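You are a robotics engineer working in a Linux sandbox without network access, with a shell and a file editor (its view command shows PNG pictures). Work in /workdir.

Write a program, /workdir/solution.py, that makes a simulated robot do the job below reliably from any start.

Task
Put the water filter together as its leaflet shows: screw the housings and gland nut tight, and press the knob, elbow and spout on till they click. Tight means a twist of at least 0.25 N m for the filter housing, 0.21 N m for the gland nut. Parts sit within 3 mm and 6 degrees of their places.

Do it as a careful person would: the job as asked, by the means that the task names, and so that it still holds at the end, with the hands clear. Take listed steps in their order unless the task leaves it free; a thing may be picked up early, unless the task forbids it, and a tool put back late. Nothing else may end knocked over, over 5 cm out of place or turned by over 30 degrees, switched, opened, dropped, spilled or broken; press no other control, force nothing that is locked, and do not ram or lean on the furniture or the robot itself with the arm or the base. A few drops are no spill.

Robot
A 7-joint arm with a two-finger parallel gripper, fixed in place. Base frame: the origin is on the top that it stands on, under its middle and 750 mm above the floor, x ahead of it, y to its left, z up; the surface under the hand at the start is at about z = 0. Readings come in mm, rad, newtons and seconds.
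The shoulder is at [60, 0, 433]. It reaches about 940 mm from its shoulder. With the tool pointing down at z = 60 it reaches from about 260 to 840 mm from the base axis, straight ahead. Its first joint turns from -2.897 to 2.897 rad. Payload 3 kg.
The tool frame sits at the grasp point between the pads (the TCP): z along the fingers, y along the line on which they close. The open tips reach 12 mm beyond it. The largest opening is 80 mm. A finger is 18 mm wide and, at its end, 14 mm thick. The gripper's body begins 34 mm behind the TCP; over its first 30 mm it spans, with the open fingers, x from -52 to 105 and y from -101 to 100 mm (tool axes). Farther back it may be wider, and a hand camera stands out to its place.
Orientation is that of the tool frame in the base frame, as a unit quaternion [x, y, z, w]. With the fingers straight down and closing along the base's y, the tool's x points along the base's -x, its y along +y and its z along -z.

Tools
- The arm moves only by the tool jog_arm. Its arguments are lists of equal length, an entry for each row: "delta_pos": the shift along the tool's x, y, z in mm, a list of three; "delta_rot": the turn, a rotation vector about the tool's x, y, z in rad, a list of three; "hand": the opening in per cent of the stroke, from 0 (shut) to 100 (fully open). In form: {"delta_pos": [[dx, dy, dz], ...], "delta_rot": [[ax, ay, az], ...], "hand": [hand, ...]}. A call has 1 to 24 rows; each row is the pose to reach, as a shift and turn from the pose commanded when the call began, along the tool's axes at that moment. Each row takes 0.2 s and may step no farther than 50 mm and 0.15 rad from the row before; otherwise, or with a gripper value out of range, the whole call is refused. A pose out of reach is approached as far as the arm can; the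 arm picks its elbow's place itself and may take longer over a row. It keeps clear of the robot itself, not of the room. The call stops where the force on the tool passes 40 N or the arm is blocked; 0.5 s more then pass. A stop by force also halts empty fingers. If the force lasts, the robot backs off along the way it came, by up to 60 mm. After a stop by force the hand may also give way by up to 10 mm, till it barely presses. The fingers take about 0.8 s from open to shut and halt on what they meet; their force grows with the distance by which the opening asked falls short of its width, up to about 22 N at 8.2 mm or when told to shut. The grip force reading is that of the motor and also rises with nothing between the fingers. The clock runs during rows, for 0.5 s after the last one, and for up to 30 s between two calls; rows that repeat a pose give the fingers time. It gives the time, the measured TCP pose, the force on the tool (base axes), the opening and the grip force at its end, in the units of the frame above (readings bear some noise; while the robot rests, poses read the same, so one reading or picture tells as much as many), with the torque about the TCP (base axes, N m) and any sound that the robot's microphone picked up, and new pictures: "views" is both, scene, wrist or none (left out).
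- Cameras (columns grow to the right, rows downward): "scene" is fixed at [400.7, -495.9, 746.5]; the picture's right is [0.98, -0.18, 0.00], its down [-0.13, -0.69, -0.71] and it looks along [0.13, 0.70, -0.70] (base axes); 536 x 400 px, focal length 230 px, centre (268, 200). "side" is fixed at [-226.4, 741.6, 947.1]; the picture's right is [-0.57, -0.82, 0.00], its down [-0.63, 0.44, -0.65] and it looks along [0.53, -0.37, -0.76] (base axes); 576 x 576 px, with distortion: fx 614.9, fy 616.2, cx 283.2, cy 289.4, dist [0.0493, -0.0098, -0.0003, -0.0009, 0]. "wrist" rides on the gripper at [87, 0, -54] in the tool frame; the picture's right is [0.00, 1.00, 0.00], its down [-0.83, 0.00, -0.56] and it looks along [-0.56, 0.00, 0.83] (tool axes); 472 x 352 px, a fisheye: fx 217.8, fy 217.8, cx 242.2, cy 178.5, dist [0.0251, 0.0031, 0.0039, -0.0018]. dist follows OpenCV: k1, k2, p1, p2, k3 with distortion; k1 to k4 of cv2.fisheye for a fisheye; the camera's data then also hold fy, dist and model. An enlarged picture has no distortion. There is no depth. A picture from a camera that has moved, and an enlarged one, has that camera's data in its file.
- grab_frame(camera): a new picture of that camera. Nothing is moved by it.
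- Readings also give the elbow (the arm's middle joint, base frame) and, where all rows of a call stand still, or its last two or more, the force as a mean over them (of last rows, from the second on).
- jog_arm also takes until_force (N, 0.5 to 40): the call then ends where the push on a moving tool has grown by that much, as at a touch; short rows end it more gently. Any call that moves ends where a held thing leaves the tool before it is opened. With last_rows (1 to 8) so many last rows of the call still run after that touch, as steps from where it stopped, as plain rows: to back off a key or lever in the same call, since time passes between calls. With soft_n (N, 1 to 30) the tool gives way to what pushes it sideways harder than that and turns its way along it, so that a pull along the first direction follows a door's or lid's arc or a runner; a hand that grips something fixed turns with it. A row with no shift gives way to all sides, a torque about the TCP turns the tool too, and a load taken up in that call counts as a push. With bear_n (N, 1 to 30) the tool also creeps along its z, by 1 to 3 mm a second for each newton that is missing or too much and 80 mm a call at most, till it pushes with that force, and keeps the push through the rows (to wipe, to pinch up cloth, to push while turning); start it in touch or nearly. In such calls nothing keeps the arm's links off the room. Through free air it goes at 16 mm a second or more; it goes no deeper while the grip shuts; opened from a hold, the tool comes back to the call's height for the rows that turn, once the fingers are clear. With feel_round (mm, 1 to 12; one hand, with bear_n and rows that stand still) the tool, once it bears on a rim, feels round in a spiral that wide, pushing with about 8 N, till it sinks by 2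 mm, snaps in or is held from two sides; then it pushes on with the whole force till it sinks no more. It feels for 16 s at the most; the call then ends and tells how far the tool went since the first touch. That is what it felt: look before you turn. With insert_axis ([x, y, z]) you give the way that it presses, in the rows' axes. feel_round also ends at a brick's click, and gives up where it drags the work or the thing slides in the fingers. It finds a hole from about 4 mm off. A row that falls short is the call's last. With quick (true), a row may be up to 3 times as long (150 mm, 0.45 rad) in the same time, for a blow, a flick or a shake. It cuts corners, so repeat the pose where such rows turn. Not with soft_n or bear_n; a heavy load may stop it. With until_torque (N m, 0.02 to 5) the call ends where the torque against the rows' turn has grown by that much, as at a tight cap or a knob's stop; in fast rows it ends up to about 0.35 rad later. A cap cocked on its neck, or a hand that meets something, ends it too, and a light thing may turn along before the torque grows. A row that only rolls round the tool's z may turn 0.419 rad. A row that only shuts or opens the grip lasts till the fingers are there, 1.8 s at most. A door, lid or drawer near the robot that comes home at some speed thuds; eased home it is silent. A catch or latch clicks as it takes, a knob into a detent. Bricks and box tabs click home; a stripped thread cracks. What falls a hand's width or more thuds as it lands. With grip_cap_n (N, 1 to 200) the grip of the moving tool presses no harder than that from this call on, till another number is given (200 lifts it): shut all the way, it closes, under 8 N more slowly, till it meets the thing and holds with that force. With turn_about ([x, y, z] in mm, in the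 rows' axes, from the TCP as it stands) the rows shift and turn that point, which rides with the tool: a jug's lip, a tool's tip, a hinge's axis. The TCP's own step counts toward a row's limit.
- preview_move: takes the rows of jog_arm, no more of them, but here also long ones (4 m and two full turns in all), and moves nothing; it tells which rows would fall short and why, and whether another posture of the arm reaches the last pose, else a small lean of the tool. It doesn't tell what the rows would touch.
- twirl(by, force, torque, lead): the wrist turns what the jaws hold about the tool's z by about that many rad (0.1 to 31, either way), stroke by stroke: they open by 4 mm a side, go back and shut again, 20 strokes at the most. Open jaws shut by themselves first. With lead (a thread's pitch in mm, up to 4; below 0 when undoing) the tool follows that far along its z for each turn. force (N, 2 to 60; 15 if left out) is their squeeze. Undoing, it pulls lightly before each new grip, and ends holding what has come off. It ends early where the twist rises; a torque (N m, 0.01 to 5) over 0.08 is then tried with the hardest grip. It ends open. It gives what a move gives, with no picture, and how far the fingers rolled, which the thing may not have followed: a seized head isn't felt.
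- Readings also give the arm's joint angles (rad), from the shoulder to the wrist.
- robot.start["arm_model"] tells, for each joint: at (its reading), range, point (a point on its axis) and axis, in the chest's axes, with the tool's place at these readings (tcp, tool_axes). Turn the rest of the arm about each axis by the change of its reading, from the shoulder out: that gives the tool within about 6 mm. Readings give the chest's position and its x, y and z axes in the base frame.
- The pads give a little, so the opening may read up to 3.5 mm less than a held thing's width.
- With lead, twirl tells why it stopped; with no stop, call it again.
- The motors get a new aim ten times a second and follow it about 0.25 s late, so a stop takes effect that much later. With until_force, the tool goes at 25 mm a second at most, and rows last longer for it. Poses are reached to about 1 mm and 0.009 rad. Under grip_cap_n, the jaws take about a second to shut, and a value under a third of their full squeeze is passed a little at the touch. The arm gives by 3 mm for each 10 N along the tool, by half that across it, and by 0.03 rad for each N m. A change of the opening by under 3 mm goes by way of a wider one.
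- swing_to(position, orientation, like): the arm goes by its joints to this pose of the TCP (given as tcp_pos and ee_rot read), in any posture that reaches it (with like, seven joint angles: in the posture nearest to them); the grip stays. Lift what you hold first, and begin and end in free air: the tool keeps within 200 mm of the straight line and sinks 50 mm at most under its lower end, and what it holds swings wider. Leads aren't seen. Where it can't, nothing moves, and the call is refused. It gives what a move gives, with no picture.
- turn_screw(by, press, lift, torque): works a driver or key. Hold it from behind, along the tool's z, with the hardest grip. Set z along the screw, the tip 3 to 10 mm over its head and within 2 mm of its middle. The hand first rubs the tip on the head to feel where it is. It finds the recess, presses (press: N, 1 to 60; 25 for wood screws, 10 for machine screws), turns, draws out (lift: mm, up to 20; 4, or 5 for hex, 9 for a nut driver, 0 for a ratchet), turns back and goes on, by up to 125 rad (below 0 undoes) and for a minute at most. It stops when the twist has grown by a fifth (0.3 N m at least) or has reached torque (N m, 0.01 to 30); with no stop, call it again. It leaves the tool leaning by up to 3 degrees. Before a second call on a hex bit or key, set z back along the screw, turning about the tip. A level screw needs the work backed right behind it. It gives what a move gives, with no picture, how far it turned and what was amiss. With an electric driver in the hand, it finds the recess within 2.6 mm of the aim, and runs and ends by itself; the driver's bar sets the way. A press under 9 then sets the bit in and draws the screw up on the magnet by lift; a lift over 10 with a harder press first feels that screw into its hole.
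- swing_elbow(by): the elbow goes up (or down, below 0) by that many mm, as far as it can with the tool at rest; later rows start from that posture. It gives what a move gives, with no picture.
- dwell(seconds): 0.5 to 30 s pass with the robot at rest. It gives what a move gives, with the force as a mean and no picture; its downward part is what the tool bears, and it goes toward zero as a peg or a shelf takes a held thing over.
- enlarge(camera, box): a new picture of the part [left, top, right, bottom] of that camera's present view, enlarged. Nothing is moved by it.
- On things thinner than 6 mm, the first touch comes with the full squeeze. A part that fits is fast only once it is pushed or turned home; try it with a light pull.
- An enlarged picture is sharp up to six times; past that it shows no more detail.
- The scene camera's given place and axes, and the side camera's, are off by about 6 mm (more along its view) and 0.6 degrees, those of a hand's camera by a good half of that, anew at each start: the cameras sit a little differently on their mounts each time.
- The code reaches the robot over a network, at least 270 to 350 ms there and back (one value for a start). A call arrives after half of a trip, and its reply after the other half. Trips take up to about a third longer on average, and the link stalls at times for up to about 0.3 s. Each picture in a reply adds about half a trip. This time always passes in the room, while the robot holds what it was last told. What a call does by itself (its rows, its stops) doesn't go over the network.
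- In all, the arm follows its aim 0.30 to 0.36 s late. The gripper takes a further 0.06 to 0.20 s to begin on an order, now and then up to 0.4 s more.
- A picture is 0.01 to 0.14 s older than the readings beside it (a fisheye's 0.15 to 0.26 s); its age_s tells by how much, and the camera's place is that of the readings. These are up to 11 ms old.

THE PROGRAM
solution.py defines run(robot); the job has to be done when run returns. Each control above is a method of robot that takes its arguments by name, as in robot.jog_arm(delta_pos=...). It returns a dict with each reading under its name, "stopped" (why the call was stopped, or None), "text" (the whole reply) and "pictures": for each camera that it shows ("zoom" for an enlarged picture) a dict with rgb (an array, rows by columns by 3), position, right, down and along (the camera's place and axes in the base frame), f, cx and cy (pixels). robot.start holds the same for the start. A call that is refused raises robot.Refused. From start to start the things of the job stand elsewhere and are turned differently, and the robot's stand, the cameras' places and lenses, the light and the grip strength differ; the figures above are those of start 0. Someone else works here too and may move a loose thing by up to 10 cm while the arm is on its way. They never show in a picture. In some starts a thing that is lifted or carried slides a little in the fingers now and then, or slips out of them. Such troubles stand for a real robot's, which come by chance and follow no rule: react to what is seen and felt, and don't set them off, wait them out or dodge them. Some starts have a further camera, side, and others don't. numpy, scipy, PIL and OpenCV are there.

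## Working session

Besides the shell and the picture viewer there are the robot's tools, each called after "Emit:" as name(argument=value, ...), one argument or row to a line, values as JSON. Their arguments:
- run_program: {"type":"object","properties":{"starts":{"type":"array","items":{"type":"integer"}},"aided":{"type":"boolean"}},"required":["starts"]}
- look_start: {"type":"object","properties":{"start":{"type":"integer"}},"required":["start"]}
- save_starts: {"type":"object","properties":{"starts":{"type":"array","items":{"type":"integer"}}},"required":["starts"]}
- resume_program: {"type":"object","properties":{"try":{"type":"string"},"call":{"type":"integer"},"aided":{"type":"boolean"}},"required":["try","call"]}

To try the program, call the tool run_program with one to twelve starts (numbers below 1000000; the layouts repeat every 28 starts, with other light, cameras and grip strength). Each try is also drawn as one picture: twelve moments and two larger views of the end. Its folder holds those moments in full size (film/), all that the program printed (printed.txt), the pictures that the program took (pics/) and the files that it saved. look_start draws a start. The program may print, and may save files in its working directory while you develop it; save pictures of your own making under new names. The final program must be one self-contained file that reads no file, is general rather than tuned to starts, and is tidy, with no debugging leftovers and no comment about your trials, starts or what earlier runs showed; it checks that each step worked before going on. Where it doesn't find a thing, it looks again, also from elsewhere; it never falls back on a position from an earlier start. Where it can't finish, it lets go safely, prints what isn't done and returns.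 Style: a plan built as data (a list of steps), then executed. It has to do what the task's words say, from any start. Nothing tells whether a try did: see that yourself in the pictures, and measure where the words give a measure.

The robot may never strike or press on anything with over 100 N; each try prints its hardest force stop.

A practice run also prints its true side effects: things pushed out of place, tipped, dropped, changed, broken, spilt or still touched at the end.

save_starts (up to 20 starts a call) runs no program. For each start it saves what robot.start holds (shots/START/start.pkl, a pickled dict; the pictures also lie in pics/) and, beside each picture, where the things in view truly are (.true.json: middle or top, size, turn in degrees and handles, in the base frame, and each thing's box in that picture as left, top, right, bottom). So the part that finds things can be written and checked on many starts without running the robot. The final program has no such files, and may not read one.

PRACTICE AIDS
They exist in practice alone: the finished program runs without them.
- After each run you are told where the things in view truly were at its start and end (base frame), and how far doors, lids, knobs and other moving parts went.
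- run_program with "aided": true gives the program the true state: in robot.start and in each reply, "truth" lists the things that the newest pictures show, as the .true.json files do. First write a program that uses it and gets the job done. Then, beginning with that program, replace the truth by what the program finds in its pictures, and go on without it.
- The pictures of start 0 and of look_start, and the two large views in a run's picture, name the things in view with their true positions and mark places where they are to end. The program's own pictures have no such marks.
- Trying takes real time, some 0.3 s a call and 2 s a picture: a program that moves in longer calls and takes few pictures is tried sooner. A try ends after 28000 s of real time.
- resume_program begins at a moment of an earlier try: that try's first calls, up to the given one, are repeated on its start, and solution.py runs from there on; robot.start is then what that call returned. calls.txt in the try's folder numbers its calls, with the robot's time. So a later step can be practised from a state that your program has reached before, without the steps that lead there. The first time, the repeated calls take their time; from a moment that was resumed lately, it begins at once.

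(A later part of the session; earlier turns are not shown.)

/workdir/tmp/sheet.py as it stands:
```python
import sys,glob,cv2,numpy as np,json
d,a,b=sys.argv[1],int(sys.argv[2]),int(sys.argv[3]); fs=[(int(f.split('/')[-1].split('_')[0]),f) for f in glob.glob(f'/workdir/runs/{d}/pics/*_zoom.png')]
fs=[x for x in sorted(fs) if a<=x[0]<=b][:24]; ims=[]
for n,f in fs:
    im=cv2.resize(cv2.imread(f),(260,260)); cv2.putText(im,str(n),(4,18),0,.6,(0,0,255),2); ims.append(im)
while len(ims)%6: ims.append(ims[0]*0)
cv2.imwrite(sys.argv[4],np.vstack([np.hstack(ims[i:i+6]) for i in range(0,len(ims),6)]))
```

View /workdir/tmp/a.png

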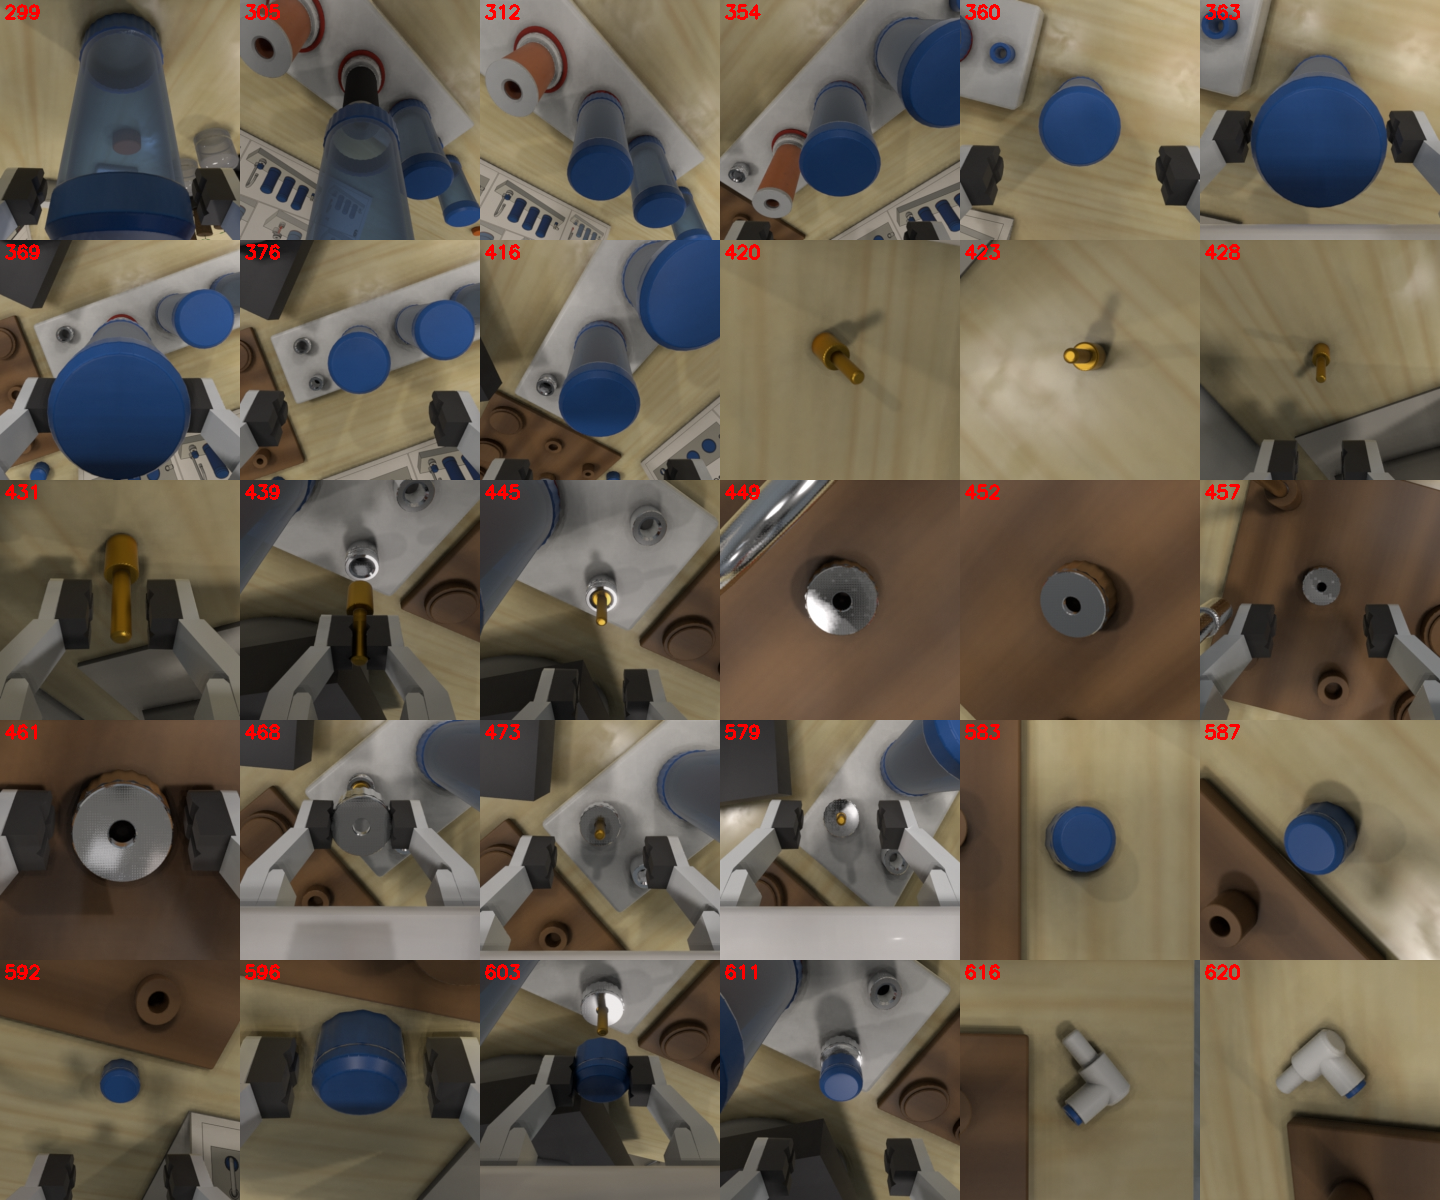

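View /workdir/tmp/b.png

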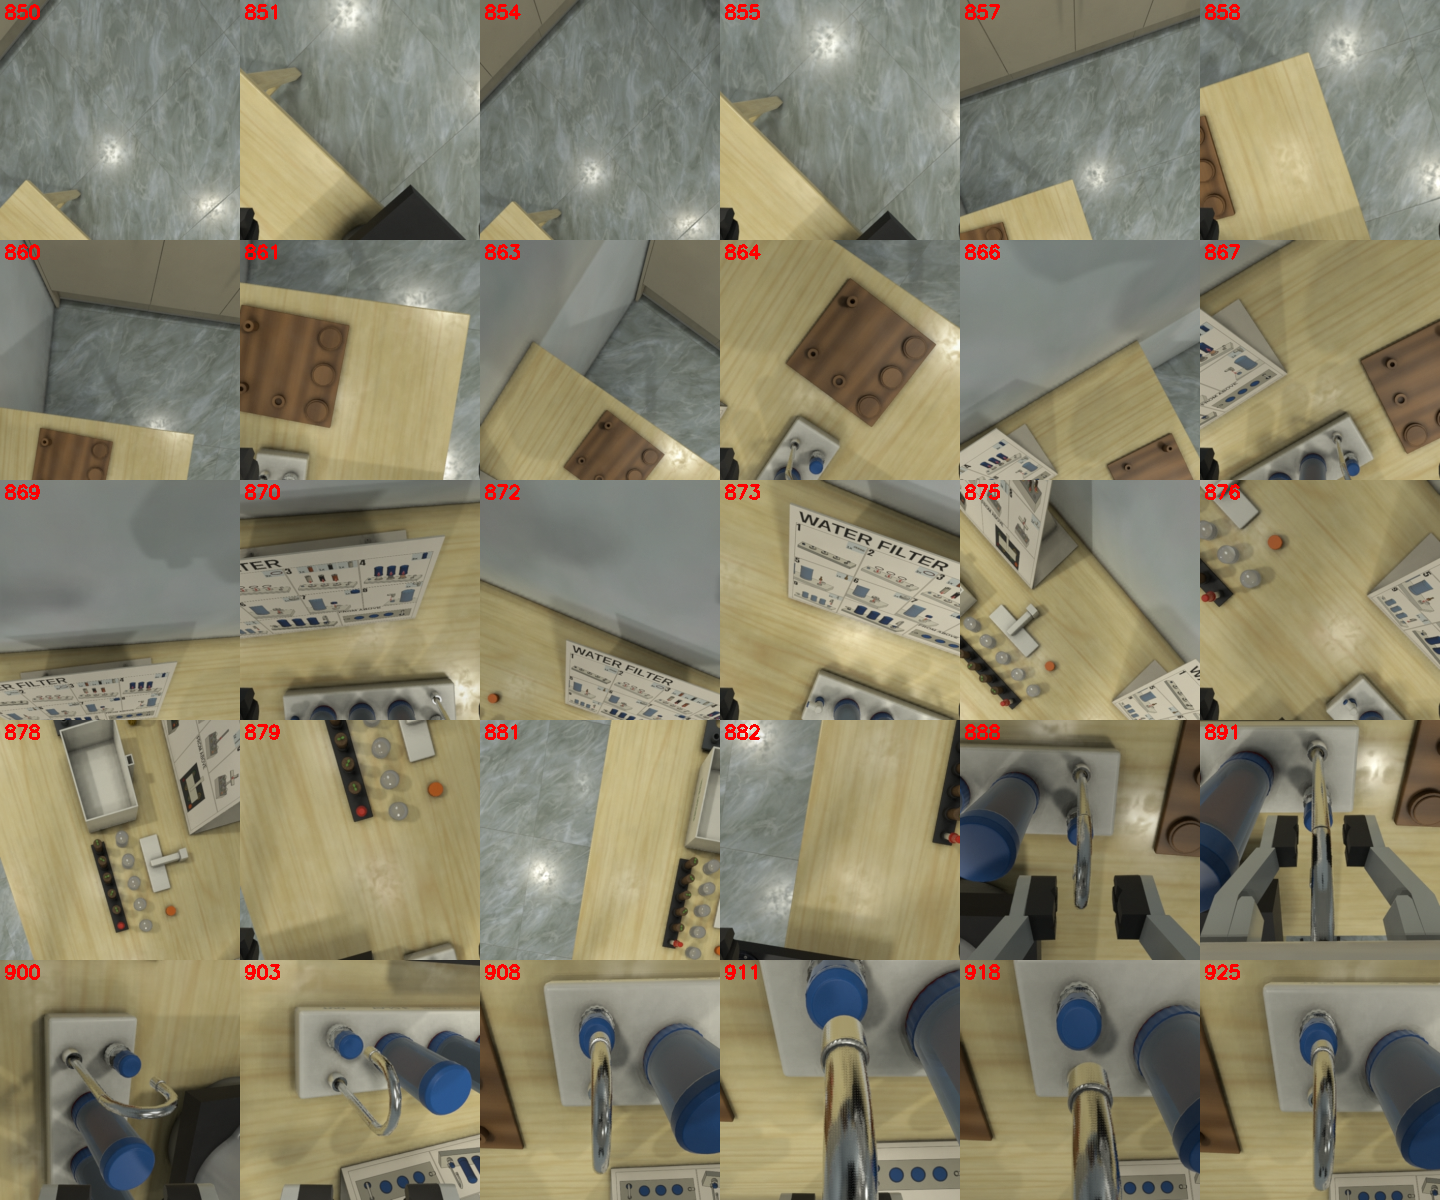

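View /workdir/tmp/c.png

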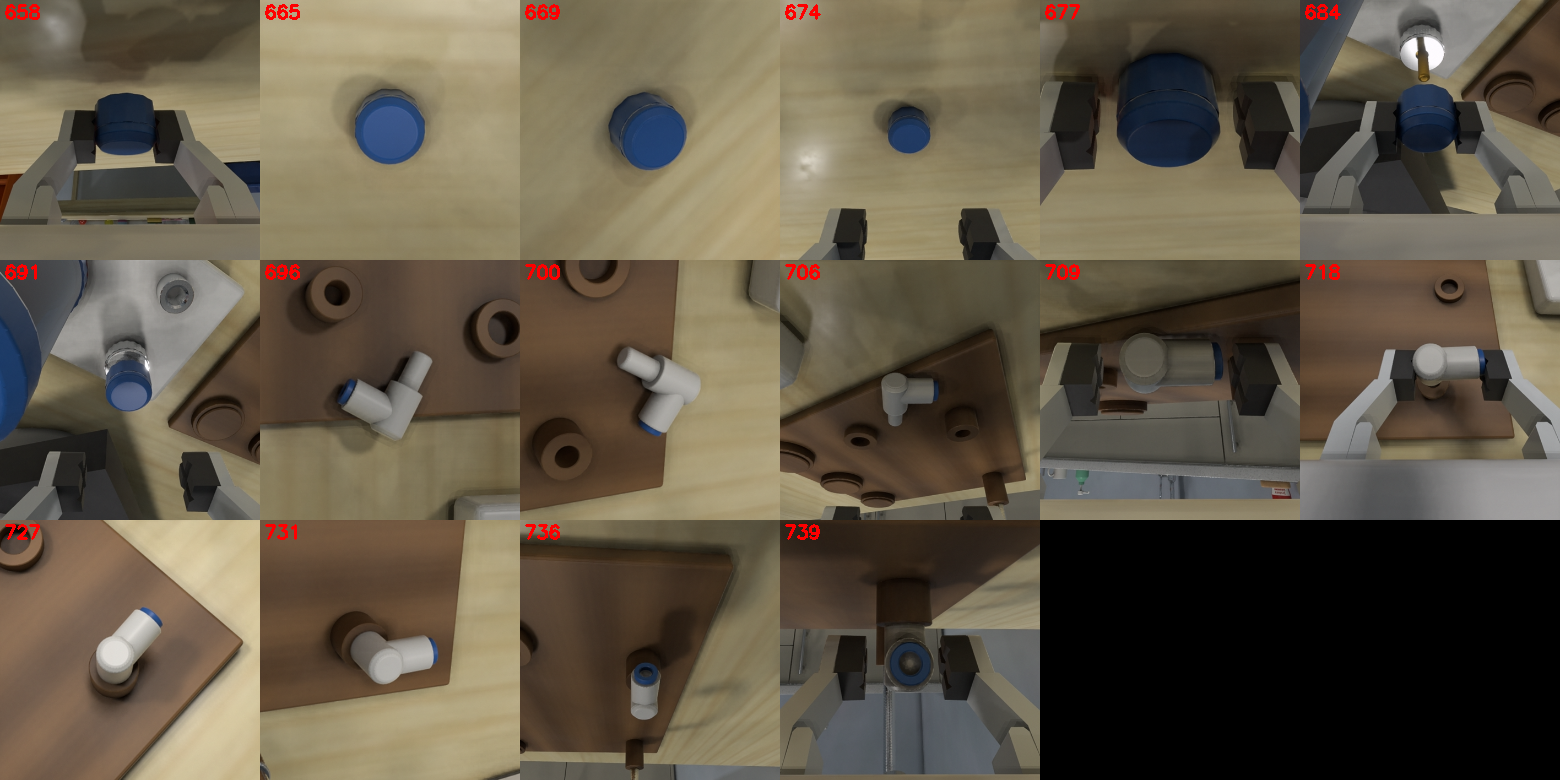

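View /workdir/tmp/d.png

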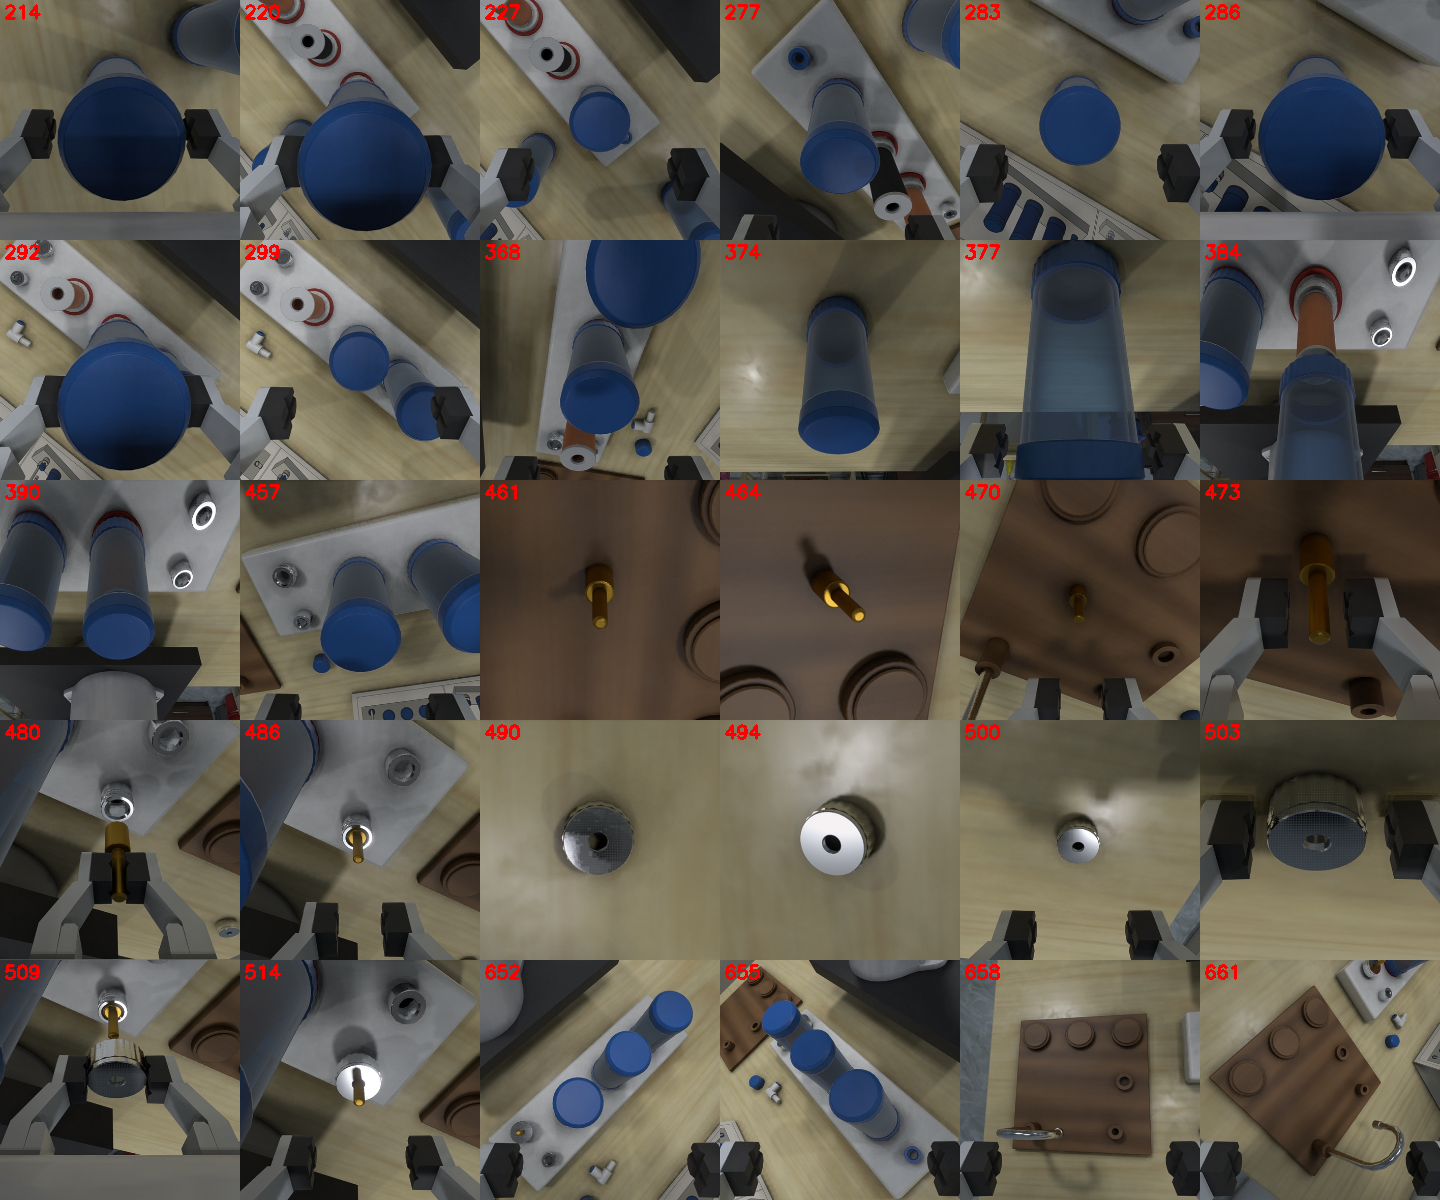

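```bash
cd /workdir && python3 tmp/sheet.py 049_start201 610 660 tmp/c.png; awk '$1>=610 && $1<=680' runs/049_start213/calls.txt | awk '{printf "%s:%s ", $1, substr($4,1,3)}'; echo; grep -n -i -E "open\(|pickle|truth|aided|start [0-9]|trial|debug|imwrite|\.save|layout" solution.py; head -20 solution.py; grep -n "print(" solution.py; python3 -m pyflakes solution.py; cmp solution.py runs/049_start212/solution.py && echo "same as run"
```

```text
610:jog 611:jog 612:jog 613:jog 614:jog 615:jog 616:jog 617:jog 618:jog 619:jog 620:jog 621:jog 622:jog 623:jog 624:jog 625:jog 626:jog 627:jog 628:jog 629:jog 630:jog 631:jog 632:jog 633:jog 634:jog 635:jog 636:jog 637:jog 638:jog 639:jog 640:jog 641:jog 642:jog 643:jog 644:jog 645:jog 646:jog 647:jog 648:jog 649:enl 650:swi 651:jog 652:enl 653:swi 654:swi 655:jog 656:enl 657:jog 658:swi 659:swi 660:jog 661:enl 662:jog 663:jog 664:enl 665:jog 666:jog 667:jog 668:jog 669:jog 670:enl 671:jog 672:jog 673:jog 674:jog 675:jog 676:jog 677:enl 678:swi 679:swi 680:jog 
"""Assemble the water filter as its leaflet shows.

Lengths are in mm and angles in rad. Poses are 4x4 matrices in the robot's base frame.
The hand camera finds the filter base, is calibrated on it, and then finds every part by
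fitting the part's outline to the picture. Grips and arm postures are chosen against a
model of the room, and each part is checked by feel and by sight once it is on.
"""
import heapq
import math
from contextlib import suppress
from dataclasses import dataclass, field, replace

import cv2
import numpy as np
from scipy.spatial.transform import Rotation

X, Y, Z = np.eye(3)
DEG = math.pi / 180


2095:            print(f"{step.part}: {trouble}")
2110:        print(f"Stopped: {trouble}")
2112:        print(f"Not done: {step.part}, {step.text}")
same as run
python3.13: No module named pyflakes
```

View /workdir/tmp/c.png

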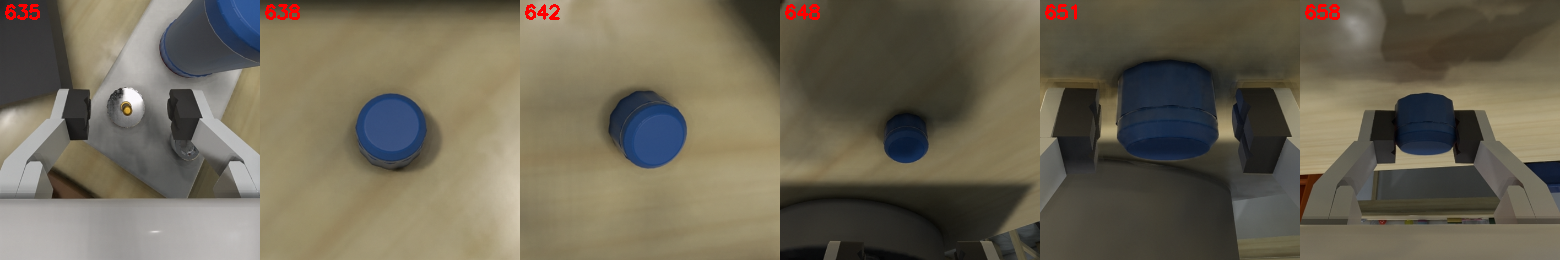

